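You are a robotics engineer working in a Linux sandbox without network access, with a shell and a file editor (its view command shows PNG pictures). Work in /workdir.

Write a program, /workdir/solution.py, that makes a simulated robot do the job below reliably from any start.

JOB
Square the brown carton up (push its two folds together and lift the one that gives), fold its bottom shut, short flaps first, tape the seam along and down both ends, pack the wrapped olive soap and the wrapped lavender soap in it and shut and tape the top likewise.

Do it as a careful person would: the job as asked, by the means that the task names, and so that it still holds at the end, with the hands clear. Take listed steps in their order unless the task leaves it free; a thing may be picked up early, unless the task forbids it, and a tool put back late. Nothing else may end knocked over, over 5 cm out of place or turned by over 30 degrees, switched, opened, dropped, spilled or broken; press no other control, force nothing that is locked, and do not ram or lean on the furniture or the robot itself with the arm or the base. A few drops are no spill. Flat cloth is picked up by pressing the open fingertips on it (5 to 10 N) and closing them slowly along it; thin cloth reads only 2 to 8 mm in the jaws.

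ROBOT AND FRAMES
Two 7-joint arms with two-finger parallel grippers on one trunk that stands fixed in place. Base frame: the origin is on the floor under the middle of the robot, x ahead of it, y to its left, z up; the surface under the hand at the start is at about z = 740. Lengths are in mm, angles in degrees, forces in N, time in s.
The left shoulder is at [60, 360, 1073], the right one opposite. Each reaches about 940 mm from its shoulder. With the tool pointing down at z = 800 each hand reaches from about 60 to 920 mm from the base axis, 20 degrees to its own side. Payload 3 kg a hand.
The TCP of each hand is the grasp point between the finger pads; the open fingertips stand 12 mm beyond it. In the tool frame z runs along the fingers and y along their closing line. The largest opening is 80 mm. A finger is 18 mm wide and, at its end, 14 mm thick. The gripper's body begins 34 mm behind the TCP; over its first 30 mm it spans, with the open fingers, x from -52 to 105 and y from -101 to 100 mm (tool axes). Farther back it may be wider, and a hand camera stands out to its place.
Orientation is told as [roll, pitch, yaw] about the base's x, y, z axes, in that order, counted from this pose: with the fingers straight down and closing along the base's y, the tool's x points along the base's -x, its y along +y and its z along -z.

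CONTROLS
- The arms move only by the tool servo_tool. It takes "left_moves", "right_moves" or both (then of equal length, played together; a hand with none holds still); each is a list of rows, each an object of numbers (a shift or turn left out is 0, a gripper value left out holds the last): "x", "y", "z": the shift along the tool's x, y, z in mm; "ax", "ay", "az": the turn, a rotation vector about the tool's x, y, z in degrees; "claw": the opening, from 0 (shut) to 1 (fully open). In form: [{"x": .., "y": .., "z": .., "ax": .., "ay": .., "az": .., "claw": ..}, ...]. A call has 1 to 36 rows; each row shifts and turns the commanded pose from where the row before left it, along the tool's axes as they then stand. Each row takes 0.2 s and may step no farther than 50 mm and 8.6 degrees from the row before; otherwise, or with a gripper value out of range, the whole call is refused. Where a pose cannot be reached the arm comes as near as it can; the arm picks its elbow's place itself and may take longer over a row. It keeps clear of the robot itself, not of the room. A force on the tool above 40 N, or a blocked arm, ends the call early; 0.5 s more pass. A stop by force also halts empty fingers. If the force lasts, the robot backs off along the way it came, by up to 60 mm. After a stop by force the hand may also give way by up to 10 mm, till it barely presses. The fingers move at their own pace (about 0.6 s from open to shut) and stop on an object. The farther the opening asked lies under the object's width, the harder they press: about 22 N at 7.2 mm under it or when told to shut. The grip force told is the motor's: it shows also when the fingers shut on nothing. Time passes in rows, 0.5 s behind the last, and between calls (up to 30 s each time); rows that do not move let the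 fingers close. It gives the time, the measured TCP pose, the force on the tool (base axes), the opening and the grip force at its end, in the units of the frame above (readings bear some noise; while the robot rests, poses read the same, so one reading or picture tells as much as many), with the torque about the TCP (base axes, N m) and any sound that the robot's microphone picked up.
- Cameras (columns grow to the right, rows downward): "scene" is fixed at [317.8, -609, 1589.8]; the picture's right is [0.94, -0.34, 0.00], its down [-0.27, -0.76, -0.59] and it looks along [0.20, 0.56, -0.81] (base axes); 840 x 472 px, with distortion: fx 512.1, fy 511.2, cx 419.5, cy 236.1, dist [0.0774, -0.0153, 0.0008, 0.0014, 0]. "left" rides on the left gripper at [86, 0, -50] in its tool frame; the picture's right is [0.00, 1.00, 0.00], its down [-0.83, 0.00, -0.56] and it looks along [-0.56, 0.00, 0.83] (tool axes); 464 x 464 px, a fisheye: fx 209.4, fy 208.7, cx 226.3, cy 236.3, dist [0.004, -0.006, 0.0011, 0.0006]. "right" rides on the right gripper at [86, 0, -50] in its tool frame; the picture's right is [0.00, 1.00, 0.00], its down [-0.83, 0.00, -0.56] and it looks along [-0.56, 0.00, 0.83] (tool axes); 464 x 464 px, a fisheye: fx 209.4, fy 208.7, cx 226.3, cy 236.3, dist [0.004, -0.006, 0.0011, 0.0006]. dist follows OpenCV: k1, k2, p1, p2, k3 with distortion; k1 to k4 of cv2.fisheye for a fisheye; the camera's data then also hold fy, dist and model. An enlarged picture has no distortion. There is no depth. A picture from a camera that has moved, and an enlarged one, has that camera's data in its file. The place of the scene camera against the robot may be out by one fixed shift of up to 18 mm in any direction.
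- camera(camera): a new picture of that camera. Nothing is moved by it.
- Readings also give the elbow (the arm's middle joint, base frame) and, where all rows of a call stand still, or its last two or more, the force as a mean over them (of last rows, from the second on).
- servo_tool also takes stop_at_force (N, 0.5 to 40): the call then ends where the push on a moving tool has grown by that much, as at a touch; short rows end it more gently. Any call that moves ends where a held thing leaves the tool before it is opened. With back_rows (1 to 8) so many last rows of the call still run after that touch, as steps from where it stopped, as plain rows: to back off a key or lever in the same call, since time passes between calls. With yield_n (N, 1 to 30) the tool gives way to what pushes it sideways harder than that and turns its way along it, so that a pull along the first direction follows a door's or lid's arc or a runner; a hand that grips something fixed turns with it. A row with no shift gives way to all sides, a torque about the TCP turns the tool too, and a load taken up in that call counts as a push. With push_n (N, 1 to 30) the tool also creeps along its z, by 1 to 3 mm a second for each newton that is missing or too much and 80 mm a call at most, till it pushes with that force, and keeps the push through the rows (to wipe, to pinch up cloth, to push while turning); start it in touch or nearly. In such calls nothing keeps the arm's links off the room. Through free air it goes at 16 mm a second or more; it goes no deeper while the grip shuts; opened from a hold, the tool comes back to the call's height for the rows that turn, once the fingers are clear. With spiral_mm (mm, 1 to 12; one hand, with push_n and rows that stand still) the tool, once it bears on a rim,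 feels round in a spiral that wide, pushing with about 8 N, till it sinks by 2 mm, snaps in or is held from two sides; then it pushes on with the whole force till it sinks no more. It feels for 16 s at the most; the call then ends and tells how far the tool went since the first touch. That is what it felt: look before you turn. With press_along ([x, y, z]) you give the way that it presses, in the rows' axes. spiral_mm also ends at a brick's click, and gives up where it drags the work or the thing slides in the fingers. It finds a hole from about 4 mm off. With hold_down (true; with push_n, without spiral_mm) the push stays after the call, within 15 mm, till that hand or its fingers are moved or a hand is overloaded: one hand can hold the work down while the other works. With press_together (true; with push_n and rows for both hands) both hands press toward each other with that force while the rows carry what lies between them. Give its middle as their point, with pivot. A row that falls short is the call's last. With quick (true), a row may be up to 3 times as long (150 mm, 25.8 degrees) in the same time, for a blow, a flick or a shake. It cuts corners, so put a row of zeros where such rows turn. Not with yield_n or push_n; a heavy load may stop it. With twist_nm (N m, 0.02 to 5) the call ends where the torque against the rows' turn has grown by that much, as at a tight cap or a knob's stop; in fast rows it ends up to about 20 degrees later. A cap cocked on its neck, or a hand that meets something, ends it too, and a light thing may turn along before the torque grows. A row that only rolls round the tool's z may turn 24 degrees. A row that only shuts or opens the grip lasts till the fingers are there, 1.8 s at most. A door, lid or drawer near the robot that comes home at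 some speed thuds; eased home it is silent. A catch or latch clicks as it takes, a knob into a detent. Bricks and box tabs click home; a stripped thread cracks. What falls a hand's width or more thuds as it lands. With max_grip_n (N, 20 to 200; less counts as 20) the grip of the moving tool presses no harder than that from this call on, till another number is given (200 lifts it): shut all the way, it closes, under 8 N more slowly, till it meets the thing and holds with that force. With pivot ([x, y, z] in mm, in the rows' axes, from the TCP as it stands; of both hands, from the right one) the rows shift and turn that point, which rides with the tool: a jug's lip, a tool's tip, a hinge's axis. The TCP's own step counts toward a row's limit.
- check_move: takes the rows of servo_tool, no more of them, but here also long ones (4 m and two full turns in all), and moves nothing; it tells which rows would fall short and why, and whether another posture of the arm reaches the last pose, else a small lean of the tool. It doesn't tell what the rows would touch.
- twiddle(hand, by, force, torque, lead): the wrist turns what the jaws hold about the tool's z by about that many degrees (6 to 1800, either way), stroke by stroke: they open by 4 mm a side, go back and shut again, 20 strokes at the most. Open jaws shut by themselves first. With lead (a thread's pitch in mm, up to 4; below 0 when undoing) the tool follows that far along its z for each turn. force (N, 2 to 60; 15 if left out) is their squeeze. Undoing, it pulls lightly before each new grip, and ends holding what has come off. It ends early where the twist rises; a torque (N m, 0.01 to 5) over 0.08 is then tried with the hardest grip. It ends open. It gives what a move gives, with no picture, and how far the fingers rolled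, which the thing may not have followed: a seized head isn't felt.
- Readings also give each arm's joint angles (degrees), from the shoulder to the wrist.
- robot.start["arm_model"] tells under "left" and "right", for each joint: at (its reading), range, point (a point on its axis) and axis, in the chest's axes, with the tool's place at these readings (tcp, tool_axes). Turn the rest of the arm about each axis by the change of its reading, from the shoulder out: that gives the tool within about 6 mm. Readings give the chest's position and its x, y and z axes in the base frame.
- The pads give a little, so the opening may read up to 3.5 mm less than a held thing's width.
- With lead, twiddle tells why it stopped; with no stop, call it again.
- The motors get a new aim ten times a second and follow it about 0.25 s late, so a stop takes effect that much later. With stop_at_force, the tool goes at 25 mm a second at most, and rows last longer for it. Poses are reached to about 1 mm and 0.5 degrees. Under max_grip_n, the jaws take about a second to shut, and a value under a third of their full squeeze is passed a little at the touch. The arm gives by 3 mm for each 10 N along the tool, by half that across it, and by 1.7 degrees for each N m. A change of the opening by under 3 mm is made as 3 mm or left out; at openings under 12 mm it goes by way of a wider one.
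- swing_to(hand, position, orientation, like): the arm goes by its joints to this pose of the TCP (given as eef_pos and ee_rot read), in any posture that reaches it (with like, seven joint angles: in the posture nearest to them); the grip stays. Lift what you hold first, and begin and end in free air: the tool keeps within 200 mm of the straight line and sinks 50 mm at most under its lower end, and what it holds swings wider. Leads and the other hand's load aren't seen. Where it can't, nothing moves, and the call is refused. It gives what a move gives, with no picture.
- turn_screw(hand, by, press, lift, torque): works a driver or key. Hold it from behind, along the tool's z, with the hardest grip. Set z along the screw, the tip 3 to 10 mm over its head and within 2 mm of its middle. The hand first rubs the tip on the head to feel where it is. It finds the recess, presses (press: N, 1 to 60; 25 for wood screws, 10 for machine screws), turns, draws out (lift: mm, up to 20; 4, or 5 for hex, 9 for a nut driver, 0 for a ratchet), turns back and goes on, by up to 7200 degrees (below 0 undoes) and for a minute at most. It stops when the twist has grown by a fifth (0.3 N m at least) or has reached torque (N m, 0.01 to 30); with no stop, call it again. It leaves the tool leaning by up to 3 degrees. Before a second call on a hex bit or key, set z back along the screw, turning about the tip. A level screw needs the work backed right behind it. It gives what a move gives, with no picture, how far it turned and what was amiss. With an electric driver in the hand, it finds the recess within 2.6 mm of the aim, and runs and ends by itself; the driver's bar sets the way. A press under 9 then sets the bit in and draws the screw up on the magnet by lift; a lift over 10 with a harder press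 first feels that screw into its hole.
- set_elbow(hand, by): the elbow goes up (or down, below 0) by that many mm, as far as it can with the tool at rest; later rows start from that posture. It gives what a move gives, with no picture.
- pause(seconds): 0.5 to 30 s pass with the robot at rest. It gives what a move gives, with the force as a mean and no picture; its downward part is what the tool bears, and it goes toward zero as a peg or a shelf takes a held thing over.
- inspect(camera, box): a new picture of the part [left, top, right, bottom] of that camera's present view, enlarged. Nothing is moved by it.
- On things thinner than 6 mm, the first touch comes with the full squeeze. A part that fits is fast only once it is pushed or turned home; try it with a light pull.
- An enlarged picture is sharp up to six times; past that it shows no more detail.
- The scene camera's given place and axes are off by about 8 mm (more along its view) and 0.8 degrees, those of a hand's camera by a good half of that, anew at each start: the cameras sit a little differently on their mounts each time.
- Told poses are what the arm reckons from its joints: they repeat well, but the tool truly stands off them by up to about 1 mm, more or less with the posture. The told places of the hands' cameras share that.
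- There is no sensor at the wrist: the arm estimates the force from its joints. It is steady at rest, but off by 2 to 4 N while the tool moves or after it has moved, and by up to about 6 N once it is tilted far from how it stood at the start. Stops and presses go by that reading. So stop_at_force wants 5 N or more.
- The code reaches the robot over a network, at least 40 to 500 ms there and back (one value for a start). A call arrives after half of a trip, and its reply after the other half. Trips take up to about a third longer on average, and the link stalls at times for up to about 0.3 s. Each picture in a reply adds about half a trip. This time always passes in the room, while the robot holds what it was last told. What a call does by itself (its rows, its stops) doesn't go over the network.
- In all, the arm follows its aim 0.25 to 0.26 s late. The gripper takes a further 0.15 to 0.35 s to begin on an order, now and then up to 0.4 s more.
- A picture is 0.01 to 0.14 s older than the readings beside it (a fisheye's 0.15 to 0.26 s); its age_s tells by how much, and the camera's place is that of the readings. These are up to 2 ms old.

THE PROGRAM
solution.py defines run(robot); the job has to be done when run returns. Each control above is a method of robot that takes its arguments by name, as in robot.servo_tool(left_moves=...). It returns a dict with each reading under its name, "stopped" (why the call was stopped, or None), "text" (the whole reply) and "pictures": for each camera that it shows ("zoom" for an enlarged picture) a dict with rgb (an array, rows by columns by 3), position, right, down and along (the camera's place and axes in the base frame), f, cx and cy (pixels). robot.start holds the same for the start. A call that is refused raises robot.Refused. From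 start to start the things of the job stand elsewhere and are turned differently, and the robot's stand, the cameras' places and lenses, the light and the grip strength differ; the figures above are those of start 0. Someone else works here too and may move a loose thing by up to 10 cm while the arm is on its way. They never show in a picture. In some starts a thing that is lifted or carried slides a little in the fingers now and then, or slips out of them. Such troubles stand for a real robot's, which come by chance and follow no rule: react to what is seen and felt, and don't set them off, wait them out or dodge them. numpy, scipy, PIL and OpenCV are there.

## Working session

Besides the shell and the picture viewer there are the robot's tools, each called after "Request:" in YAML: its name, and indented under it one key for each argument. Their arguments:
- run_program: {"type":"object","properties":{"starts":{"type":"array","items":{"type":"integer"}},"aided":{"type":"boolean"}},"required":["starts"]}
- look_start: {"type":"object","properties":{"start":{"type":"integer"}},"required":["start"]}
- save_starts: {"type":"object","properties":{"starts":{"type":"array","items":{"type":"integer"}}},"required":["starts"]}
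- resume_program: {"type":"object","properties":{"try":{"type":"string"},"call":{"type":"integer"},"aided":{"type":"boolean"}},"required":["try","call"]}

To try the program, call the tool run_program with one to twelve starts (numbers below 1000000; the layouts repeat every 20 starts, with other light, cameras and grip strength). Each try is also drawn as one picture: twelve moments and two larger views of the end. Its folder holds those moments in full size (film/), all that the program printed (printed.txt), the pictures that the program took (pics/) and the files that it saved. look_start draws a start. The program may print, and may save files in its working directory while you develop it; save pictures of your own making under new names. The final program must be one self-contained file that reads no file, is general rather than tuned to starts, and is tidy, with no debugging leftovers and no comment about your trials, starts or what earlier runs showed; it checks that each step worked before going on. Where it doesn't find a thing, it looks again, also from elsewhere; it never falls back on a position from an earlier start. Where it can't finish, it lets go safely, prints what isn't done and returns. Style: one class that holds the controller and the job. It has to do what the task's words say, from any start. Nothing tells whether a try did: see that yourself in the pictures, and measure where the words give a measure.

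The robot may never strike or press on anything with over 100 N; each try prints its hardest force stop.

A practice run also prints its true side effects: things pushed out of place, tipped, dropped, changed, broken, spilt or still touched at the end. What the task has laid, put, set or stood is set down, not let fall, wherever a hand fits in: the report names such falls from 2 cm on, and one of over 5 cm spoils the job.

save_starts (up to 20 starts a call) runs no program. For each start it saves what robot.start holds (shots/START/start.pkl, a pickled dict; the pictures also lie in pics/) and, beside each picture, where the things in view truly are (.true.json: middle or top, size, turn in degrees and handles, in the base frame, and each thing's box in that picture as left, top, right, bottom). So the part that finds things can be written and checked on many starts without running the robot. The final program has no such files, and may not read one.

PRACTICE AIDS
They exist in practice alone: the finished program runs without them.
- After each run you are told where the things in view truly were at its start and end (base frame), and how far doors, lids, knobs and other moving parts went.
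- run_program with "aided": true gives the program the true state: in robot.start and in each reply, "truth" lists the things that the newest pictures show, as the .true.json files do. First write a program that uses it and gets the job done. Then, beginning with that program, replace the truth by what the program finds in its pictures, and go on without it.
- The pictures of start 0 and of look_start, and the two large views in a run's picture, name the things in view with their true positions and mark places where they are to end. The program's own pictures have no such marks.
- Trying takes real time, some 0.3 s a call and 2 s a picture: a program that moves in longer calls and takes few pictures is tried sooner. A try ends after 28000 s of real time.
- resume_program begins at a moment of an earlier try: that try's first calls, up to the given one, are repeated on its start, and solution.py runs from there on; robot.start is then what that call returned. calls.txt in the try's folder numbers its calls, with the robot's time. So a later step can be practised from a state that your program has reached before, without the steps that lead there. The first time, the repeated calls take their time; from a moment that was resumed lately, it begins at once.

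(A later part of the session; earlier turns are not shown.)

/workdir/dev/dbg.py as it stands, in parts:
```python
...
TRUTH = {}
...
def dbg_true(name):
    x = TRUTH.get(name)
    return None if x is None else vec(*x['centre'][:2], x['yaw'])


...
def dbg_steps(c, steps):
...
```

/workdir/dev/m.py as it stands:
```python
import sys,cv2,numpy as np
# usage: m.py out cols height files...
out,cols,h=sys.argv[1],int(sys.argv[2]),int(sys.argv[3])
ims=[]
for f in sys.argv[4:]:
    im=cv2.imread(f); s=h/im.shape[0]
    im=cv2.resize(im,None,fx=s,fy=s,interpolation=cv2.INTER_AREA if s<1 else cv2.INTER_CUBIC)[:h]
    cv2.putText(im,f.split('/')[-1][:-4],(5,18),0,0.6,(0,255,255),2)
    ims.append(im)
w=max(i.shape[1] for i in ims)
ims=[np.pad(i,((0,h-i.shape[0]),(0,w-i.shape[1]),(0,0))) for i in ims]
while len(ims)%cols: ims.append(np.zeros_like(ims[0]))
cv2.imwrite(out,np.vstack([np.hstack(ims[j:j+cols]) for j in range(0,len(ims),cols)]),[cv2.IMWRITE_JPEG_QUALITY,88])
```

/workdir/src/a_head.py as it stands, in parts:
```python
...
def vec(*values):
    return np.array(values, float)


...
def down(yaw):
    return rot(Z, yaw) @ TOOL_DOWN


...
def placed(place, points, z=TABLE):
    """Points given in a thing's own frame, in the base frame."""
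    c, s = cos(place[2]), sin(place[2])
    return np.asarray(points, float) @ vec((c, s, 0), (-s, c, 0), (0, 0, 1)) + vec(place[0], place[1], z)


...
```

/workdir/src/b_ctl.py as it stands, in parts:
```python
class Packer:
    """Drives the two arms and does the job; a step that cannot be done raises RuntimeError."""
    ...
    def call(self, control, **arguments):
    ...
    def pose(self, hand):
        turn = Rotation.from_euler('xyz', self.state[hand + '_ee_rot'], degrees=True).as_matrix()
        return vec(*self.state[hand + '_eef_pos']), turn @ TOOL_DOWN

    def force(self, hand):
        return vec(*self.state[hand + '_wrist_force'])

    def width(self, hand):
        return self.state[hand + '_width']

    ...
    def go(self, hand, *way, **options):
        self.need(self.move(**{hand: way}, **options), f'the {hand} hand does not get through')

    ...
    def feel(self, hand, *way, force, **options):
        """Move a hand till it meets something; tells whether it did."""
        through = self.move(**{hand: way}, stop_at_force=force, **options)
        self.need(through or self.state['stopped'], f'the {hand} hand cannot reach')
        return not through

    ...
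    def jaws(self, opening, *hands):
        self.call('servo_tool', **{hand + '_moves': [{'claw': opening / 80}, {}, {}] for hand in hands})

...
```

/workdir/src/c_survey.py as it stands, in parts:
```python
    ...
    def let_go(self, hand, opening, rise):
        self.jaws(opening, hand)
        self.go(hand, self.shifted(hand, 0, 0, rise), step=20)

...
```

```bash
cd /workdir; cat src/e_shut.py src/f_tape.py src/g_pack.py src/z_tail.py; cat dev/b.py dev/dbg.py tmp/x_look.py tmp/t2.py dev/p.sh
```

```text
    # ---- turning the carton ----

    def see_standing(self, long_angle, short_angle):
        """Find the standing carton anew; gives the angle of its upper long flaps."""
        views = self.watch(self.carton, self.rim)
        found, grade = self.fit(views, ['card', 'roll'],
                                lambda p: standing_shape(p, self.rim, min(p[3], 90), short_angle, p[4]),
                                (*self.carton[:3], long_angle, 0), (12, 12, 5, -10, 6))
        dbg_standing(self, found, grade)  #D
        self.need(grade > 0.7, 'the carton does not stand as it should')
        self.carton, self.skew = found[:3], found[4]
        return found[3]

    def pinch(self, middle, half, yaw, roll, tilt=0):
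        """The carton between the left fingertips, which are its pivot, and the open right ones, which roll it."""
        turn = rot(Z, yaw)
        return (tip(middle + turn @ Y * half, turn @ leaning('left', 55), (-9, 0, 12)),
                tip(middle - turn @ Y * half, turn @ rot(X, -tilt) @ level(roll), (9 * min(tilt, 1), 0, 12)))

    def stand_on_top(self):
        """A quarter turn that brings the bottom flaps up."""
        yaw = wrap(self.carton[2] + 90)
        middle = vec(*placed(self.carton, (END_WALL / 2 * cos(self.carton[3]), 0, 0))[:2], TABLE + 88)
        self.go('right', (middle + (0, -260, 220), level(-90)), opening=80)
        self.both([self.pinch(middle + Z * 150, HALF_LENGTH + 80, yaw, -25), self.pinch(middle, HALF_LENGTH + 20, yaw, -25)])
        self.both([self.pinch(middle, HALF_LENGTH - 4, yaw, -25)], step=4, loaded=True)
        dbg(self, 'pinched')  #D
        self.both([self.pinch(middle + Z * 80, HALF_LENGTH - 4, yaw, roll) for roll in (-25, 20, 65)], step=10, loaded=True)
        middle[2] = TABLE + FLAP + HEIGHT / 2
        self.both([self.pinch(middle, HALF_LENGTH - 4, yaw, 65)], step=5, loaded=True)
        dbg(self, 'down')  #D
        self.both([self.pinch(middle, HALF_LENGTH + 20, yaw, 65)], step=5, loaded=True)
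        self.both([self.pinch(middle + Z * 60, HALF_LENGTH + 90, yaw, 30), self.pinch(middle + Z * 200, HALF_LENGTH + 130, yaw, -90)])
        self.carton = vec(*placed((*middle[:2], yaw), (-10, 0, 0))[:2], yaw - 90)
        self.see_standing(0, 0)

    def steer(self):
        """Take the carton by a long flap and slide it round till it stands on the work spot, its seam along x."""
        start = vec(*self.carton[:2], wrap(self.carton[2] + 45, 180) - 45)

        def by_flap(place, height=0):
            return placed(place, (0, HALF_WIDTH - 2, FLAP - 15 + height), self.rim), down(place[2])

        self.go('right', self.shifted('right', 0, -150, 0))
        self.go('left', by_flap(start, 80), opening=45)
        self.go('left', by_flap(start), step=15)
        self.jaws(0, 'left')
        dbg(self, f"flap held {self.width('left')}")  #D
        self.go('left', *[by_flap(place) for place in np.linspace(start, self.spot, 16)[1:]], step=15, loaded=True)
        self.let_go('left', 40, 80)
        self.carton = self.spot
        self.see_standing(0, 0)

    # ---- folding the flaps ----

    def at(self, along, across, height):
        """A point over the standing carton: along its seam, to the left of it, above its rim."""
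        return placed(self.carton, (along, across, height), self.rim)

    def mirrored(self, across, height, lean, along=0):
        return [tip(self.at(side * along, side * across, height), rot(Z, self.carton[2]) @ leaning(hand, lean))
                for hand, side in HANDS.items()]

    def spread_long_flaps(self):
        """Bend the long flaps outward, so that a hand fits between them, and draw the walls square by them."""
        shear = 75 * sin(self.skew)

        def pushing(angle, along):
            return self.mirrored(66 + 46 * sin(angle), 46 * cos(angle) + 4 * sin(angle), 20, along)

        square = -2 * np.sign(shear)
        self.both([self.mirrored(50, 120, 20, shear)], opening=0)
        self.both([self.mirrored(50, 46, 20, shear)], step=15)
        self.both([pushing(angle, np.interp(angle, (15, 60), (shear, square))) for angle in np.linspace(0, 85, 15)],
                  step=8, loaded=True)
        dbg(self, 'spread')  #D
        self.both([pushing(angle, square) for angle in (70, 50, 25)] + [self.mirrored(90, 130, 20)], step=12, loaded=True)
        self.see_standing(-42, 0)

    def fold_short_flaps(self):
        """Stroke both short flaps in at once, so far past flat that they spring back to flat.

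        Each hand works with its inner finger and holds against the other: the carton slides easily.
        """
        def fingers(out, height):
            return [tip(self.at(side * out, 0, height), rot(Z, self.carton[2]) @ rot(Y, side * 10) @ leaning(hand, 0),
                        (0, -54, 12)) for hand, side in HANDS.items()]

        def stroking(angle):
            radius = 62 - angle * 0.26
            return fingers(111.5 - radius * sin(angle) + 2 * cos(angle), radius * cos(angle) + 2 * sin(angle) - 4)

        self.both([fingers(135, 130), fingers(130, 60)], opening=80)
        dbg_q(self, 'q')  #D
        self.both([stroking(angle) for angle in range(0, 91, 10)] + [fingers(72, -36)], step=7, loaded=True)
        dbg(self, 'stroked', 'left')  #D
        self.both([fingers(90, -36)], step=4, loaded=True)
        dbg(self, 'creased', 'left')  #D
        self.both([fingers(72, -36), fingers(72, 25), fingers(90, 130)], step=12, loaded=True)
        self.see_standing(-42, 90)

    def fold_long_flaps(self):
        """Push both long flaps up from outside and down flat."""
        def pushing(angle):
            radius = 48 - angle / 20
            return self.mirrored(76 - radius * sin(angle) + 8 * cos(angle), radius * cos(angle) + 6 * sin(angle), 25)

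        self.both([self.mirrored(165, 130, 25), self.mirrored(160, 48, 25)], opening=0)
        self.both([pushing(angle) for angle in np.linspace(0, 90, 16)] + [self.mirrored(32, 0, 25)], step=7, loaded=True)
        dbg(self, 'long', 'scene')  #D
        self.both([pushing(angle) for angle in (80, 65, 50, 30)] + [self.mirrored(100, 130, 25)], step=12, loaded=True)
        self.see_standing(48, 90)

    # ---- taping ----

    def gun_grip(self, place, height=0):
        return placed(place, GUN_GRIP) + Z * height, down(place[2])

    def pick_gun(self):
        for _ in range(4):
            self.gun = self.search('right', self.find_gun, self.gun, ahead=70)
            print('gun', self.gun, dbg_true('red tape gun'))  #D
            self.go('right', self.gun_grip(self.gun, 70), opening=60)
            if not self.feel('right', self.gun_grip(self.gun), force=12, step=5):
                self.jaws(0, 'right')
                if 17 < self.width('right') < 27 and self.move(right=[self.gun_grip(self.gun, 250)], step=20):
                    self.gun_slip = 0.0
                    return
            self.let_go('right', 60, 150)
        raise RuntimeError('the tape gun cannot be picked up')

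    def return_gun(self):
        self.go('right', self.gun_grip(self.gun_home, 280))
        self.go('right', self.gun_grip(self.gun_home, 25), step=25)
        self.feel('right', self.gun_grip(self.gun_home, -1), force=10, step=5)
        self.let_go('right', 60, 230)
        self.gun = self.gun_home

    def roller(self, along, height, lean):
        """The gun's roller over the seam, the handle leaning toward the robot by this much."""
        offset = TOOL_DOWN @ (vec(*GUN_ROLLER) - GUN_GRIP + X * self.gun_slip)
        return tip(self.at(along, 0, height), rot(Z, self.carton[2]) @ level(-lean), offset)

    def holding(self, along, across, height):
        """The left fingertips astride the seam."""
        return tip(self.at(along, across, height), rot(Z, self.carton[2]) @ rot(Y, -5) @ TOOL_DOWN)

    def tape(self):
        """Roll tape up the far end, along the seam and down the near end, and cut it there."""
        self.go('right', self.shifted('right', 0, -200, 0))
        self.go('left', self.holding(-85, 0, 100), opening=58)
        self.go('left', self.holding(-85, 0, 0), step=8)
        dbg(self, 'held', 'right')  #D
        self.pick_gun()
        start = self.roller(160, 70, 0)
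        self.go('right', (start[0] - Y * 170, start[1]), start)
        dbg_q(self, 'q')  #D
        self.go('right', self.roller(145, -68, 0), step=20)
        self.heard.clear()
        self.go('right', self.roller(130, -68, 0), self.roller(111, -68, 0), step=4, loaded=True)
        dbg_gun(self, 'far wall')  #D
        self.go('right', self.roller(111, 15, 0), self.roller(107, 15, 0), step=5, loaded=True)
        self.need(self.feel('right', self.roller(107, 0, 0), force=7, step=1, loaded=True),
                  'the roller does not meet the carton')
        self.gun_slip += self.pose('right')[0][2] - self.roller(107, 13.5, 0)[0][2]
        dbg_gun(self, f'touch {self.gun_slip:.1f}')  #D
        self.go('right', self.roller(107, 11, 0), self.roller(20, 11, 0), step=8, loaded=True)
        dbg_gun(self, 'mid')  #D
        self.go('left', self.holding(-85, 0, 30), self.holding(-85, 190, 70), step=20)
        self.go('left', self.holding(70, 190, 70))
        self.go('right', self.roller(-30, 11, 10), self.roller(-100, 11, 10), step=10, loaded=True)
        dbg_gun(self, 'end')  #D
        self.go('right', *[self.roller(-100, 11.5, lean) for lean in range(15, 61, 5)], step=20, loaded=True)
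        self.go('left', self.holding(70, 0, 40))
        self.go('left', self.holding(70, 0, 0), step=6)
        dbg_gun(self, 'leant')  #D
        dbg_q(self, 'q')  #D
        corner = ((-116, 11.5), (-124, 9), (-129, 2), (-127, -4), (-119, -5), (-119, -66), (-119, -56))
        self.go('right', *[self.roller(along, height, 60) for along, height in corner], step=5, loaded=True)
        dbg_gun(self, 'near wall')  #D
        self.go('right', self.roller(-119, -56, 50), self.roller(-119, -56, 41), step=8, loaded=True)
        dbg_gun(self, 'cut')  #D
        self.go('right', self.roller(-150, -56, 45), step=8, loaded=True)
        self.go('left', self.holding(70, 0, 30), self.holding(70, 220, 130), step=25)
        away = self.roller(-140, 80, 45)
        self.go('right', away, (away[0] + (60, -200, 0), away[1]))
        self.return_gun()
        self.see_standing(90, 90)

    # ---- packing ----

    def turn_over(self):
        """A half turn that stands the carton on its taped bottom."""
        yaw, middle = self.carton[2], self.at(0, 0, -HEIGHT / 2 - 4)
        self.go('right', (middle + (0, -240, 200), level(-180)), opening=80)
        self.both([self.pinch(middle + Z * 130, HALF_WIDTH + 90, yaw, -180), self.pinch(middle, HALF_WIDTH + 20, yaw, -180)])
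        self.both([self.pinch(middle, HALF_WIDTH - 5, yaw, -180)], step=4, loaded=True)
        dbg(self, 'pinched')  #D
        middle[2] = TABLE + 190
        self.both([self.pinch(middle, HALF_WIDTH - 5, yaw, roll) for roll in (-180, -120, -60, 0)], step=10, loaded=True)
        dbg(self, 'turned', 'left')  #D
        middle[2] = TABLE + HEIGHT / 2 + 6
        self.both([self.pinch(middle + Z * 40, HALF_WIDTH - 5, yaw, 0, 18), self.pinch(middle, HALF_WIDTH - 5, yaw, 0, 18)],
                  step=6, loaded=True)
        dbg(self, 'down', 'left')  #D
        self.both([self.pinch(middle, HALF_WIDTH + 20, yaw, 0, 18)], step=5, loaded=True)
        self.both([self.pinch(middle + Z * 90, HALF_WIDTH + 80, yaw, 0), self.pinch(middle + Z * 250, HALF_WIDTH + 130, yaw, -90)])
        self.rim = TABLE + HEIGHT + 2
        self.see_standing(0, 0)

    def pack_soap(self, name, floor):
        """Lay a soap across the middle of the carton, clear of the short flaps' swing."""
        self.go('right', self.shifted('right', 0, -200, 0))
        point, rotation = self.pick_soap(name, tilt=30)
        self.go('left', self.shifted('left', 0, 0, 170))
        place = vec(*self.carton[:2], self.carton[2] - 90)

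        def over(height):
            return placed(place, point, floor + height), rot(Z, place[2]) @ rotation

        self.go('left', over(self.rim + 100 - floor))
        self.go('left', over(self.rim - floor), step=20)
        self.feel('left', over(-3), force=8, step=4)
        dbg(self, f'set {self.pose("left")[0][2] - point[2]:.1f}', 'right')  #D
        self.jaws(64, 'left')
        self.go('left', over(self.rim - floor), step=10)
        self.go('left', over(self.rim + 100 - floor))
        self.see_standing(-42, 0)
        print(TRUTH.get(f'wrapped {name} soap'))  #D

    def pack_soaps(self):
        for layer, name in enumerate(self.soaps):
            self.pack_soap(name, TABLE + 3 + layer * SOAP[2])

    def work(self):
        steps = [self.survey, self.park_soaps, self.slide_flat, self.square_up, self.stand_on_top,
                 self.steer, self.spread_long_flaps, self.fold_short_flaps,
                 self.fold_long_flaps, self.tape, self.turn_over, self.spread_long_flaps, self.pack_soaps,
                 self.fold_short_flaps, self.fold_long_flaps, self.tape]
        steps = dbg_steps(self, steps)  #D
        for step in steps:
            step()
            dbg_save(self, step)  #D


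def run(robot):
    Packer(robot).work()
"""build: b.py [final] [until=STEP] [from=RUNPREFIX:STEP]"""
import sys, glob, re, base64, zlib
o = dict(a.split('=') if '=' in a else (a, 1) for a in sys.argv[1:])
src = ''.join(open(f).read() for f in sorted(glob.glob('/workdir/src/*.py')))
if 'final' in o:
    src = ''.join(l for l in src.splitlines(True) if not l.rstrip().endswith('#D'))
else:
    res = None
    if 'from' in o:
        r, st = o['from'].split(':'); f = glob.glob(f'/workdir/runs/{r}*/state_{st}_*.pkl')[0]
        n = int(re.search(r'_(\d+)\.pkl', f).group(1)); res = (int(st), n, base64.b64encode(zlib.compress(open(f, 'rb').read())).decode())
        print('resume', f.split('/')[-2], 'call', n)
    src += open('/workdir/dev/dbg.py').read() + f"\nRESUME = {res!r}\nUNTIL = {o.get('until')!r}\n"
    if 'extra' in o: src += open(o['extra']).read()
open('/workdir/solution.py', 'w').write(src); compile(src, 'solution.py', 'exec')


import json as _json
np.set_printoptions(precision=1, suppress=True, linewidth=200)
TRUTH = {}
CALLS = [0]


def dbg_reply(c, control, reply):
    CALLS[0] += 1
    for ln in reply.get('text', '').split('\n'):
        if ln and not ln.startswith(('clock', 'left_', 'right_', 'chest', 'left joints', 'right joints', 'stopped', 'taken', 'stops so far')) and 'times; it has' not in ln and 'rip' not in ln:
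            print('   >>', CALLS[0], ln[:160])
    if reply.get('stopped'): print('   STOP', CALLS[0], reply['stopped'][:100])
    t = reply.get('truth')
    if t and control == 'camera':
        for x in (t['things'] if isinstance(t, dict) else t): TRUTH[x['name']] = x


def dbg_true(name):
    x = TRUTH.get(name)
    return None if x is None else vec(*x['centre'][:2], x['yaw'])


def dbg(c, tag, cam=None):
    s = f"[{CALLS[0]}|{c.state['clock']:.0f}s] {tag}"
    if cam and 'truth' in c.robot.start:
        TRUTH.clear(); c.call('camera', camera=cam); T = TRUTH
        g = lambda n: T.get('brown carton ' + n, {}).get('now', float('nan'))
        k = T.get('brown carton', {})
        s += f" C {k.get('centre')} y{k.get('yaw')} t{k.get('tilt')} W{g('right wall'):.0f}"
        for e in ('bottom', 'top'):
            s += f" {e[0]}:" + ','.join(f"{g(w + ' ' + e + ' flap'):.0f}" for w in ('left', 'right', 'front', 'back'))
    print(s, 'FL', c.force('left').round(), 'FR', c.force('right').round())


def dbg_q(c, tag):
    print(tag, *[f"{h[0]} {c.pose(h)[0].round()} q{np.round(c.state[h + '_joint angles']).astype(int)}" for h in HANDS])


def dbg_save(c, stage):
    d = {}
    for k, v in c.__dict__.items():
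        if k in ('robot', 'state', 'heard'): continue
        d[k] = v
    import pickle
    STEP[0] += 1
    pickle.dump(d, open(f'state_{STEP[0]}_{CALLS[0]}.pkl', 'wb'))
    print(f'== {STEP[0]} {stage.__name__} call {CALLS[0]}')


def dbg_flat(c):
    t = dbg_true('brown carton')
    if t is not None:
        t[:2] = placed(t, (75, 0, 0))[:2]; print('flat', c.carton, 'err', wrap(c.carton - t))
    else: print('flat', c.carton)


def dbg_survey(c):
    dbg_flat(c)
    for n, p in list(c.soaps.items()) + [('gun', c.gun)]:
        t = dbg_true('red tape gun' if n == 'gun' else f'wrapped {n} soap')
        print(n, p, 'err', None if t is None else wrap(p[:3] - t, 180))
    print('spot', c.spot, 'leaflet', dbg_true('leaflet'))
    im = np.dstack([(c.ground > 0) * 160, (c.ground > 0) * 160, (c.obstacles < 0) * 255]).astype(np.uint8)
    for part in flat_shape(c.carton) + [np.vstack(soap_shape(s)) for s in c.soaps.values()] + [placed(c.spot, block((-113, 113), (-78, 78), [0]))]:
        cv2.polylines(im, [cv2.convexHull(cells(part))], True, (255, 255, 255))
    cv2.imwrite('map.png', im[::-1, ::-1])


STEP = [0]


def dbg_steps(c, steps):
    a = 0
    if RESUME:
        import pickle, base64, zlib
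        a, CALLS[0], blob = RESUME
        c.__dict__.update(pickle.loads(zlib.decompress(base64.b64decode(blob))))
    STEP[0] = a
    return steps[a:int(UNTIL) if UNTIL else None]


def dbg_box():
    """true (x, y, yaw) of the standing carton's middle"""
    T = TRUTH; k = T.get('brown carton')
    if not k: return None
    P = [T['brown carton ' + w + ' wall']['centre'] for w in ('left', 'right') if 'brown carton ' + w + ' wall' in T]
    if len(P) < 2:
        if 'brown carton back wall' not in T: return None
        P = [k['centre'], T['brown carton back wall']['centre']]
    return vec(*np.mean(P, 0)[:2], k['yaw'])


def dbg_standing(c, found, grade):
    t = dbg_box(); g = lambda n: TRUTH.get('brown carton ' + n, {}).get('now', float('nan'))
    s = '' if t is None else f"err {wrap(found[:3] - t, 180)} W{g('right wall'):.0f}" + ''.join(f" {e[0]}:" + ','.join(f"{g(w + ' ' + e + ' flap'):.0f}" for w in ('left', 'right', 'front', 'back')) for e in ('bottom', 'top'))
    print(f'[{CALLS[0]}] standing', found, round(grade, 2), s)


def dbg_gun(c, tag):
    s = ''
    if 'truth' in c.robot.start:
        TRUTH.pop('red tape gun', None); c.call('camera', camera='right'); g = TRUTH.get('red tape gun'); p, R = c.pose('right')
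        if g:
            a, b = vec(*g['centre']), vec(*g['handles'][0]); d = R.T @ (a - b); turn = math.degrees(math.atan2(d[1], -d[0])) - 10.1
            roll = a + R @ rot(Z, -turn) @ vec(-141.3, -50.3, 3); K = rot(Z, c.carton[2]); O = c.at(0, 0, 0)
            s = f"true {K.T @ (roll - O)} in-hand {R.T @ (roll - p) - TOOL_DOWN @ (vec(*GUN_ROLLER) - GUN_GRIP)} turn {turn:.1f}"
    print(f'[{CALLS[0]}] {tag}', s, 'FR', c.force('right').round(), 'FL', c.force('left').round(), 'w', c.width('right'), *c.heard)


_work = Packer.work
def _w(c):
    _work(c)
    for hand, e in (('left', 1), ('right', -1)):
        t = c.at(e * 100, 0, -25); z = unit(vec(-e * 0.55, -HANDS[hand] * 0.6, -0.6))
        cam = axes(z, Z * -1 + z * 0)
        R = axes(z, Z) ; R = R @ rot(Y, 34)
        o = 'left' if hand == 'right' else 'right'
        c.go(o, (vec(500, HANDS[o] * 330, 1100), down(0)))
        c.move(**{hand: [tip(t - z * 260, R, (86, 0, -50))]}, opening=80); c.look(hand); c.call('inspect', camera=hand, box=[126, 136, 326, 336])
Packer.work = _w
exec(open('/workdir/dev/off.py').read())
c, fs = load_run('032', 10)
place = vec(*eval(sys.argv[2])); rim = float(sys.argv[3]) if len(sys.argv) > 3 else 917
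d = glob.glob(f'/workdir/runs/{sys.argv[1]}*')[0]
ims = []
for f, e in zip(sorted(glob.glob(d + '/pics/*zoom.png'))[-2:], (1, -1)):
    p = pic(f); hand = 'left' if e > 0 else 'right'
    told = np.column_stack([p['right'], p['down'], p['along']])
    # mount error expressed in the parent camera
    par = sorted(glob.glob(d + f'/pics/*{hand}.png'))[-1]; v = V(c, par)
    A = v['axes'] @ v['told'][1].T @ told
    S = 3
    ys = np.arange(-90, 90, 1 / S); ss = np.arange(-110, 60, 1 / S)[::-1]
    Yg, Sg = np.meshgrid(ys, ss)
    P = np.stack([e * (113 - np.maximum(Sg, 0)), Yg, np.minimum(Sg, 0) + 1.5], -1)
    l = (placed(place, P, rim) - v['position']) @ A
    uv = (l[..., :2] / l[..., 2:] * p['f'] + (p['cx'], p['cy'])).astype(np.float32)
    im = cv2.remap(cv2.imread(f), uv[..., 0], uv[..., 1], cv2.INTER_LINEAR)
    for s in range(-100, 60, 20):
        r = int((60 - s) * S); cv2.line(im, (0, r), (25, r), (255, 255, 0)); cv2.putText(im, str(s), (28, r + 4), 0, 0.45, (255, 255, 0))
    ims.append(im)
cv2.imwrite('tmp/a.jpg', np.hstack(ims))
#!/bin/sh
# compact view of the last run's printed output: p.sh [first-n-lines]
d=$(ls -d /workdir/runs/* | tail -1)
head -${1:-200} $d/printed.txt | sed -E 's/\.0([],])/\1/g; s/ +/ /g' | cut -c1-230
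```

```bash
cd /workdir; python3 dev/b.py from=038:9 extra=tmp/x_look.py; cat dev/off.py dev/f.py dev/ed.py
```

```text
resume 038_start0 call 123
import sys, pickle, json, time, glob
exec(''.join(open(f).read() for f in sorted(glob.glob('/workdir/src/*.py'))) + open('/workdir/dev/dbg.py').read())
class Fake: pass
def pic(f):
    p = json.load(open(f[:-4] + '.json')); p['rgb'] = cv2.imread(f)[:, :, ::-1].copy(); return p
def load_run(prefix, stage=None):
    d = glob.glob(f'/workdir/runs/{prefix}*')[0]
    r = Fake(); r.start = pickle.load(open('/workdir/shots/0/start.pkl', 'rb')); c = Packer(r)
    if stage: c.__dict__.update(pickle.load(open(glob.glob(f'{d}/state_{stage}_*.pkl')[0], 'rb')))
    fs = [f for f in sorted(glob.glob(d + '/pics/*.png')) if ('left' in f or 'right' in f) and not f.split('/')[-1].startswith('000')]
    return c, {f.split('/')[-1][:-4]: f for f in fs}
def V(c, f): return c.view('left' if 'left' in f.split('/')[-1] else 'right', pic(f))
def overlay(c, f, parts, size=460, col=(255, 255, 0)):
    v = V(c, f); P = np.vstack(parts); m = (P.min(0) + P.max(0)) / 2; r = np.linalg.norm(P - m, axis=1).max() * 1.15
    R = axes(m - v['position'], v['axes'][:, 0]); fo = size / 2 * np.linalg.norm(m - v['position']) / r
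    g = (np.arange(size) - size / 2) / fo; rays = np.stack(np.broadcast_arrays(g[None, :], g[:, None], 1.0), -1) @ R.T
    v['bgr'] = cv2.imread(f); im, shown = sample(v, v['position'] + rays, 'bgr'); im = im.copy(); im[~shown] //= 2
    for p in parts:
        l = (p - v['position']) @ R; uv = l[:, :2] / l[:, 2:] * fo + size / 2
        cv2.polylines(im, [cv2.convexHull(np.rint(uv * 16).astype(np.int32))], True, col, 1, cv2.LINE_AA, 4)
    return im
import sys, glob, subprocess
# usage: f.py [run-prefix] [frames...]  -> tmp/a.jpg
d = sorted(glob.glob('/workdir/runs/*'))[-1] if len(sys.argv) < 2 or sys.argv[1] == '-' else sorted(glob.glob('/workdir/runs/' + sys.argv[1] + '*'))[0]
fs = sorted(glob.glob(d + '/film/*.png'))
if len(sys.argv) > 2: fs = [fs[int(k)] for k in sys.argv[2:]]
cols = 3 if len(fs) > 4 else 2
subprocess.run(['python3', '/workdir/dev/m.py', '/workdir/tmp/a.jpg', str(cols), str(240 if len(fs) > 6 else 270 if len(fs) > 4 else 380)] + fs)
def sub(f, a, b):
    f = '/workdir/src/' + f if '/' not in f else f
    s = open(f).read(); assert s.count(a) == 1, (f, s.count(a), a[:60]); open(f, 'w').write(s.replace(a, b))
def cut(f, a, b, new):
    """replace from the start of a up to (not including) b"""
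    f = '/workdir/src/' + f if '/' not in f else f
    s = open(f).read(); i = s.index(a); j = s.index(b, i + 1) if b else len(s); open(f, 'w').write(s[:i] + new + s[j:])
```

Request:
resume_program:
  try: "038_start0"
  call: 123
  aided: true

```text
start 0: the program crashed; ended at 401 s after 57 calls; force stops 0; side effects: none; picture: runs/039_start0/film.png
truly, at the start (base frame, mm): brown carton middle [425.0, -111.0, 742.0], turned -85.0 degrees; wrapped olive soap middle [424.0, 80.0, 760.0], turned 91.0 degrees; brown carton inside top [381.0, -115.0, 818.0], turned -85.0 degrees; wrapped lavender soap middle [569.0, 51.0, 760.0], turned -17.0 degrees; brown carton back top flap middle [528.0, -252.0, 751.0], turned to 0.0 degrees (shut 90.0, open 0.0); brown carton right top flap middle [527.0, -287.0, 744.0], turned to -0.0 degrees (shut 90.0, open 0.0); brown carton back wall middle [439.0, -260.0, 751.0], turned to 178.0 degrees (shut 90.0, open 0.0); brown carton right wall middle [442.0, -295.0, 744.0], turned to 2.0 degrees (shut 90.0, open 0.0); brown carton front top flap middle [514.0, -102.0, 742.0], turned to 0.0 degrees (shut 90.0, open 0.0); brown carton left top flap middle [507.0, -68.0, 748.0], turned to 0.0 degrees (shut 90.0, open 0.0); brown carton back bottom flap middle [351.0, -268.0, 751.0], turned to 0.0 degrees (shut 90.0, open 0.0); brown carton left wall middle [422.0, -76.0, 748.0], turned to 2.0 degrees (shut 90.0, open 0.0); brown carton right bottom flap middle [358.0, -303.0, 744.0], turned to -0.0 degrees (shut 90.0, open 0.0); brown carton front bottom flap middle [337.0, -119.0, 742.0], turned to 0.0 degrees (shut 90.0, open 0.0); brown carton left bottom flap middle [338.0, -83.0, 748.0], turned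 to 0.0 degrees (shut 90.0, open 0.0); leaflet middle [916.0, -199.0, 873.0], turned -92.0 degrees
truly, at the end (base frame, mm): brown carton middle [546.0, 62.0, 873.0], turned -175.0 degrees; wrapped olive soap middle [712.0, 406.0, 760.0], turned 0.0 degrees; brown carton inside top [543.0, 98.0, 792.0], turned -175.0 degrees; wrapped lavender soap middle [785.0, 273.0, 760.0], turned 91.0 degrees; brown carton front top flap middle [542.0, 114.0, 944.0], turned to 0.8 degrees (shut 90.0, open 0.0); brown carton left top flap middle [645.0, 183.0, 897.0], turned to 0.0 degrees (shut 90.0, open 0.0); brown carton back top flap middle [525.0, 237.0, 855.0], turned to 0.2 degrees (shut 90.0, open 0.0); brown carton right top flap middle [422.0, 164.0, 897.0], turned to 0.0 degrees (shut 90.0, open 0.0); brown carton left wall middle [649.0, 133.0, 828.0], turned to 87.4 degrees (shut 90.0, open 0.0); brown carton back wall middle [529.0, 186.0, 783.0], turned to 92.6 degrees (shut 90.0, open 0.0); brown carton right wall middle [426.0, 115.0, 828.0], turned to 87.4 degrees (shut 90.0, open 0.0); brown carton front bottom flap middle [548.0, 43.0, 795.0], turned to 51.8 degrees (shut 90.0, open 0.0); brown carton left bottom flap middle [614.0, 101.0, 790.0], turned to 89.6 degrees (shut 90.0, open 0.0); brown carton right bottom flap middle [466.0, 92.0, 789.0], turned to 89.7 degrees (shut 90.0, open 0.0); brown carton back bottom flap middle [535.0, 118.0, 742.0], turned to 54.2 degrees (shut 90.0, open 0.0)
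truly, parts that move: brown carton back top flap turns from 90 (shut) to 0 (open) degrees: 0 at the start, -3.7 to 0.6 on the way, 0.2 at the end; brown carton right top flap turns from 90 (shut) to 0 (open) degrees: -0 at the start, -0 to -0 on the way, 0 at the end; brown carton back wall turns from 90 (shut) to 0 (open) degrees: 178 at the start, 45 to 178 on the way, 92.6 at the end; brown carton right wall turns from 90 (shut) to 0 (open) degrees: 2 at the start, 2 to 135 on the way, 87.4 at the end; brown carton front top flap turns from 90 (shut) to 0 (open) degrees: 0 at the start, 0 to 5.9 on the way, 0.8 at the end; brown carton left top flap turns from 90 (shut) to 0 (open) degrees: 0 at the start, 0 to 0 on the way, 0 at the end; brown carton back bottom flap turns from 90 (shut) to 0 (open) degrees: 0 at the start, -81.8 to 90.4 on the way, 54.2 at the end; brown carton left wall turns from 90 (shut) to 0 (open) degrees: 2 at the start, 2 to 135 on the way, 87.4 at the end
ar wall true [129.4  18.7 -65.3] in-hand [ 1.9 13.9 19. ] turn 4.3 FR [ 4.  0. -6.] FL [-2. -1. 10.] w 23.0
   STOP 140 stopped in row 14 (right hand): the force on the tool changed by as much as was asked; the commanded
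[141] touch -6.9 true [106.6  20.5   9.6] in-hand [ 2.5  2.1 18.9] turn 0.7 FR [-1.  1. -2.] FL [-2.  1.  6.] w 22.1
[143] mid true [25.  23.6  7.1] in-hand [ 3.7  3.9 22.2] turn 1.5 FR [ 1.  0. -3.] FL [-2.  1.  6.] w 22.1
[147] end true [-94.7  28.4   8.7] in-hand [ 4.   2.5 21.5] turn 1.0 FR [-1.  4.  1.] FL [ 1. -0.  1.] w 22.1
[151] leant true [-93.6  22.   10. ] in-hand [ 3.7  4.2 22.4] turn 1.5 FR [-1. -1. -8.] FL [-0.  3. 10.] w 22.1
q l [616.  95. 932.] q[-18  27  47 114 -30  45  48] r [ 304.   81. 1045.] q[ 21 -10  27 155 132  69 -33]
[153] near wall true [-112.6   21.5  -58. ] in-hand [ 3.7  4.1 22.1] turn 1.5 FR [-2.  1. -8.] FL [0. 3. 9.] w 22.1
[155] cut true [-115.9   23.2  -59.5] in-hand [ 4.3  2.8 22.6] turn 1.0 FR [-6. -1. -5.] FL [2. 3. 9.] w 22.1
   STOP 161 stopped in row 6 (right hand): the force on the tool changed by as much as was asked; the commanded 
[167] standing [541.9  69.    4.2  53.1   3.4] 0.96 err [-0.1 -1.   0.2] W87 b:90,92,53,53 t:0,0,1,0
== 10 tape call 167
[170|374s] pinched FL [-2. 12. -1.] FR [ -1. -10.  -2.]
[171|382s] turned C [552.0, -7.0, 925.0] y-176.0 t90 W87 b:90,89,52,52 t:0,0,1,0 FL [-1. 12. -1.] FR [ -1. -13.  -4.]
[173|388s] down C [552.0, -7.0, 792.0] y-176.0 t90 W87 b:90,90,90,90 t:0,0,1,0 FL [-0. 13.  5.] FR [ 1. -9.  1.]
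[180] standing [537.  134.7   5.1 -12.4  -4. ] 0.67 err [-0.5 10.7  0.1] W87 b:90,90,52,54 t:0,0,1,0
Traceback (most recent call last):
  File "solution.py", line 988, in run
    Packer(robot).work()
    ~~~~~~~~~~~~~~~~~~^^
  File "solution.py", line 1105, in _w
    _work(c)
    ~~~~~^^^
  File "solution.py", line 983, in work
    step()
    ~~~~^^
  File "solution.py", line 950, in turn_over
    self.see_standing(0, 0)
    ~~~~~~~~~~~~~~~~~^^^^^^
  File "solution.py", line 751, in see_standing
    self.need(grade > 0.7, 'the carton does not stand as it should')
    ~~~~~~~~~^^^^^^^^^^^^^^^^^^^^^^^^^^^^^^^^^^^^^^^^^^^^^^^^^^^^^^^
  File "solution.py", line 313, in need
    raise RuntimeError(trouble)
RuntimeError: the carton does not stand as it should
```

```bash
cd /workdir; sh dev/p.sh; python3 dev/f.py - ; ls runs/039_start0/pics
```

```text
[126|265s] held C [545, 16, 866] y2.0 t90 W87 b:90,92,90,90 t:0,0,0,0 FL [-3. -0. 12.] FR [ 1. 1. -2.]
gun [ 540.7 -585.3 10.4] [ 539. -586. 10.]
q l [461. 90. 931.] q[-58 -8 93 143 9 33 30] r [ 739. 93. 1182.] q[16 39 10 71 92 68 68]
[138] far wall true [129.4 18.7 -65.3] in-hand [ 1.9 13.9 19. ] turn 4.3 FR [ 4. 0. -6.] FL [-2. -1. 10.] w 23.0
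 STOP 140 stopped in row 14 (right hand): the force on the tool changed by as much as was asked; the commanded
[141] touch -6.9 true [106.6 20.5 9.6] in-hand [ 2.5 2.1 18.9] turn 0.7 FR [-1. 1. -2.] FL [-2. 1. 6.] w 22.1
[143] mid true [25. 23.6 7.1] in-hand [ 3.7 3.9 22.2] turn 1.5 FR [ 1. 0. -3.] FL [-2. 1. 6.] w 22.1
[147] end true [-94.7 28.4 8.7] in-hand [ 4. 2.5 21.5] turn 1.0 FR [-1. 4. 1.] FL [ 1. -0. 1.] w 22.1
[151] leant true [-93.6 22. 10. ] in-hand [ 3.7 4.2 22.4] turn 1.5 FR [-1. -1. -8.] FL [-0. 3. 10.] w 22.1
q l [616. 95. 932.] q[-18 27 47 114 -30 45 48] r [ 304. 81. 1045.] q[ 21 -10 27 155 132 69 -33]
[153] near wall true [-112.6 21.5 -58. ] in-hand [ 3.7 4.1 22.1] turn 1.5 FR [-2. 1. -8.] FL [0. 3. 9.] w 22.1
[155] cut true [-115.9 23.2 -59.5] in-hand [ 4.3 2.8 22.6] turn 1.0 FR [-6. -1. -5.] FL [2. 3. 9.] w 22.1
 STOP 161 stopped in row 6 (right hand): the force on the tool changed by as much as was asked; the commanded 
[167] standing [541.9 69. 4.2 53.1 3.4] 0.96 err [-0.1 -1. 0.2] W87 b:90,92,53,53 t:0,0,1,0
== 10 tape call 167
[170|374s] pinched FL [-2. 12. -1.] FR [ -1. -10. -2.]
[171|382s] turned C [552, -7, 925] y-176.0 t90 W87 b:90,89,52,52 t:0,0,1,0 FL [-1. 12. -1.] FR [ -1. -13. -4.]
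[173|388s] down C [552, -7, 792] y-176.0 t90 W87 b:90,90,90,90 t:0,0,1,0 FL [-0. 13. 5.] FR [ 1. -9. 1.]
[180] standing [537. 134.7 5.1 -12.4 -4. ] 0.67 err [-0.5 10.7 0.1] W87 b:90,90,52,54 t:0,0,1,0
Traceback (most recent call last):
 File "solution.py", line 988, in run
 Packer(robot).work()
 ~~~~~~~~~~~~~~~~~~^^
 File "solution.py", line 1105, in _w
 _work(c)
 ~~~~~^^^
 File "solution.py", line 983, in work
 step()
 ~~~~^^
 File "solution.py", line 950, in turn_over
 self.see_standing(0, 0)
 ~~~~~~~~~~~~~~~~~^^^^^^
 File "solution.py", line 751, in see_standing
 self.need(grade > 0.7, 'the carton does not stand as it should')
 ~~~~~~~~~^^^^^^^^^^^^^^^^^^^^^^^^^^^^^^^^^^^^^^^^^^^^^^^^^^^^^^^
 File "solution.py", line 313, in need
 raise RuntimeError(trouble)
RuntimeError: the carton does not stand as it should
155_right.json
155_right.png
159_right.json
159_right.png
163_right.json
163_right.png
172_right.json
172_right.png
176_right.json
176_right.png
178_right.json
178_right.png
183_right.json
183_right.png
187_right.json
187_right.png
189_right.json
189_right.png
192_right.json
192_right.png
204_left.json
204_left.png
205_right.json
205_right.png
211_left.json
211_left.png
213_left.json
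213_left.png
219_left.json
219_left.png
220_right.json
220_right.png
```

View /workdir/tmp/a.jpg

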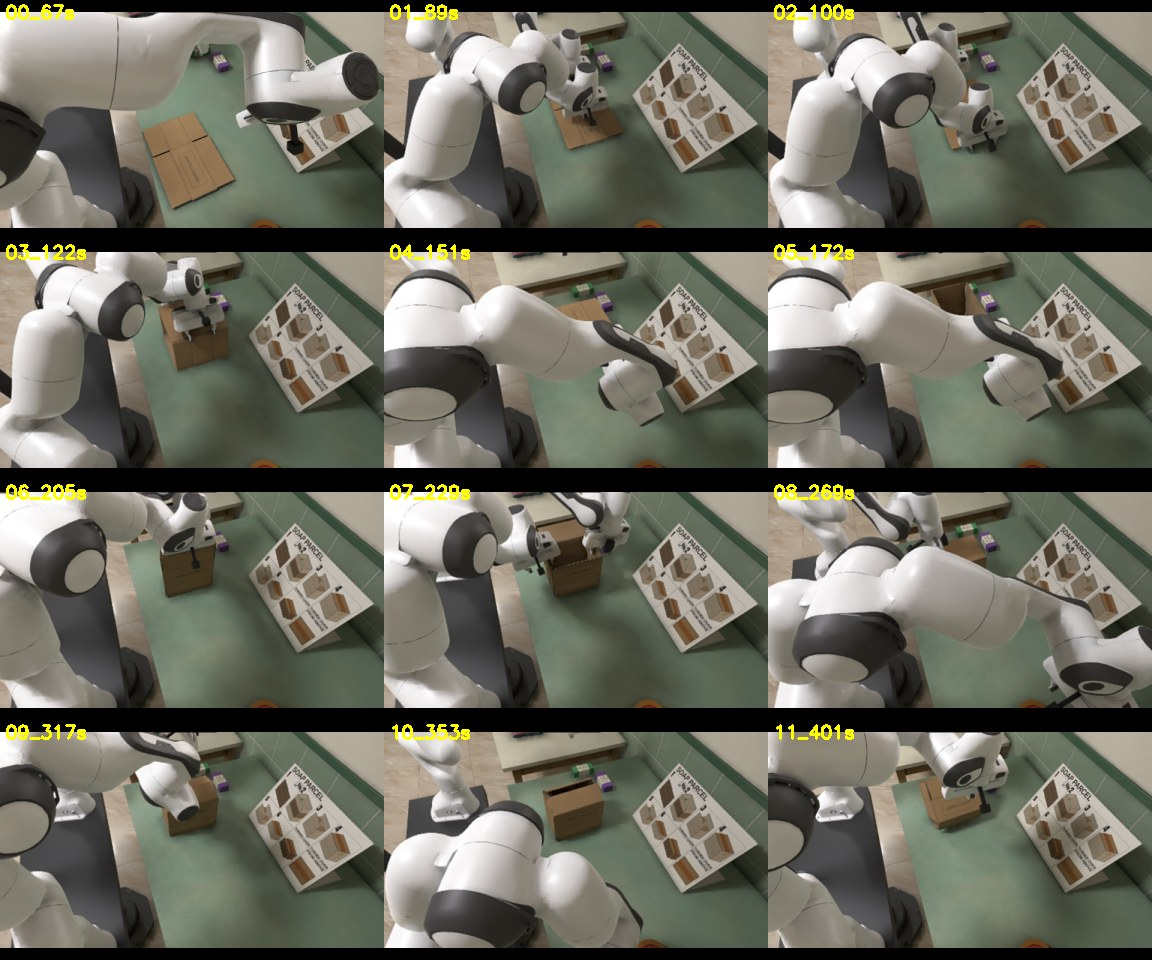

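```bash
cd /workdir; d=runs/039_start0/pics; python3 dev/m.py tmp/a.jpg 3 400 $d/155_right.png $d/159_right.png $d/163_right.png $d/172_right.png $d/176_right.png $d/183_right.png; sed -n 120,175p runs/039_start0/calls.txt | cut -c1-200
```

```text
120 253.2 s servo_tool
121 254.5 s pause
122 254.9 s camera
123 255.4 s camera
124 257.7 s servo_tool
125 261.4 s servo_tool
126 264.9 s servo_tool
127 265.2 s camera
128 268.9 s servo_tool
129 270.2 s pause
130 270.6 s camera
131 273.6 s servo_tool
132 278.3 s servo_tool
133 280.3 s servo_tool
134 283.8 s servo_tool
135 289.4 s servo_tool
136 291.9 s servo_tool
137 294.5 s servo_tool
138 294.9 s camera
139 299.5 s servo_tool
140 303.2 s servo_tool
141 303.5 s camera
142 307.0 s servo_tool
143 307.4 s camera
144 310.9 s servo_tool
145 312.7 s servo_tool
146 317.0 s servo_tool
147 317.4 s camera
148 320.4 s servo_tool
149 322.5 s servo_tool
150 324.8 s servo_tool
151 325.1 s camera
152 331.6 s servo_tool
153 331.9 s camera
154 334.8 s servo_tool
155 335.2 s camera
156 337.4 s servo_tool
157 340.7 s servo_tool
158 343.7 s servo_tool
159 347.6 s servo_tool
160 350.7 s servo_tool
161 353.0 s servo_tool
162 355.1 s servo_tool
163 358.4 s servo_tool
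164 362.7 s servo_tool
165 364.1 s pause
166 364.4 s camera
167 365.0 s camera
168 368.6 s servo_tool
169 371.7 s servo_tool
170 374.1 s servo_tool
171 381.8 s servo_tool
172 382.1 s camera
173 387.9 s servo_tool
174 388.3 s camera
175 390.3 s servo_tool
```

View /workdir/tmp/a.jpg

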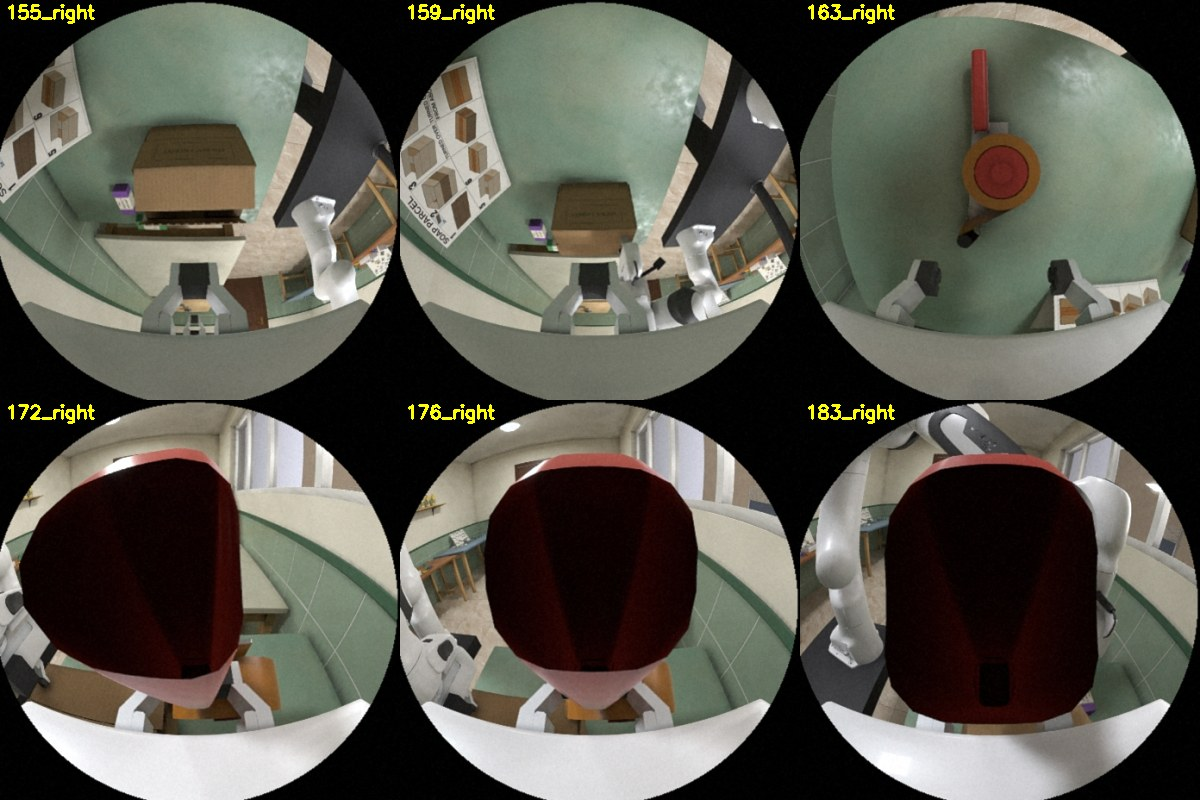

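```bash
cd /workdir; cat > tmp/x.py <<'EOF'


def gun_state(c, tag):
    TRUTH.pop('red tape gun', None); c.call('camera', camera='right'); g = TRUTH.get('red tape gun'); p, R = c.pose('right')
    a, b = vec(*g['centre']), vec(*g['handles'][0]); d = R.T @ (a - b)
    print(f"[{c.state['clock']:.0f}]", tag, 'centre', R.T @ (a - p), 'pitch %.1f' % math.degrees(math.atan2(d[2], -d[0])), 'F', c.force('right').round(1), 'T', np.round(vec(*c.state['right_torque']) * 1000), 'w', c.width('right'), c.state['right_grip_force'])


def _w(c):
    dbg_steps(c, [])
    G = vec(540.7, -585.3, 10.4)
    for u, z, step in ((-50, 31, 20), (-50, 25, 5), (-38, 25, 5), (-38, 31, 20), (-38, 20, 20)):
        def grip(h): return placed(G, (u, -17, z + h)), down(G[2])
        c.go('right', grip(70), opening=60)
        print('touch', c.feel('right', grip(0), force=12, step=5))
        c.jaws(0, 'right')
        gun_state(c, f'{u} {z} {step} shut')
        c.go('right', grip(60), step=step)
        gun_state(c, 'lifted')
        c.call('pause', seconds=4)
        gun_state(c, 'later')
        c.feel('right', grip(-1), force=12, step=5)
        c.let_go('right', 60, 150)
        c.call('camera', camera='right'); G = dbg_true('red tape gun'); print(G)
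Packer.work = _w
EOF
python3 dev/b.py from=038:9 extra=tmp/x.py
```

```text
resume 038_start0 call 123
```

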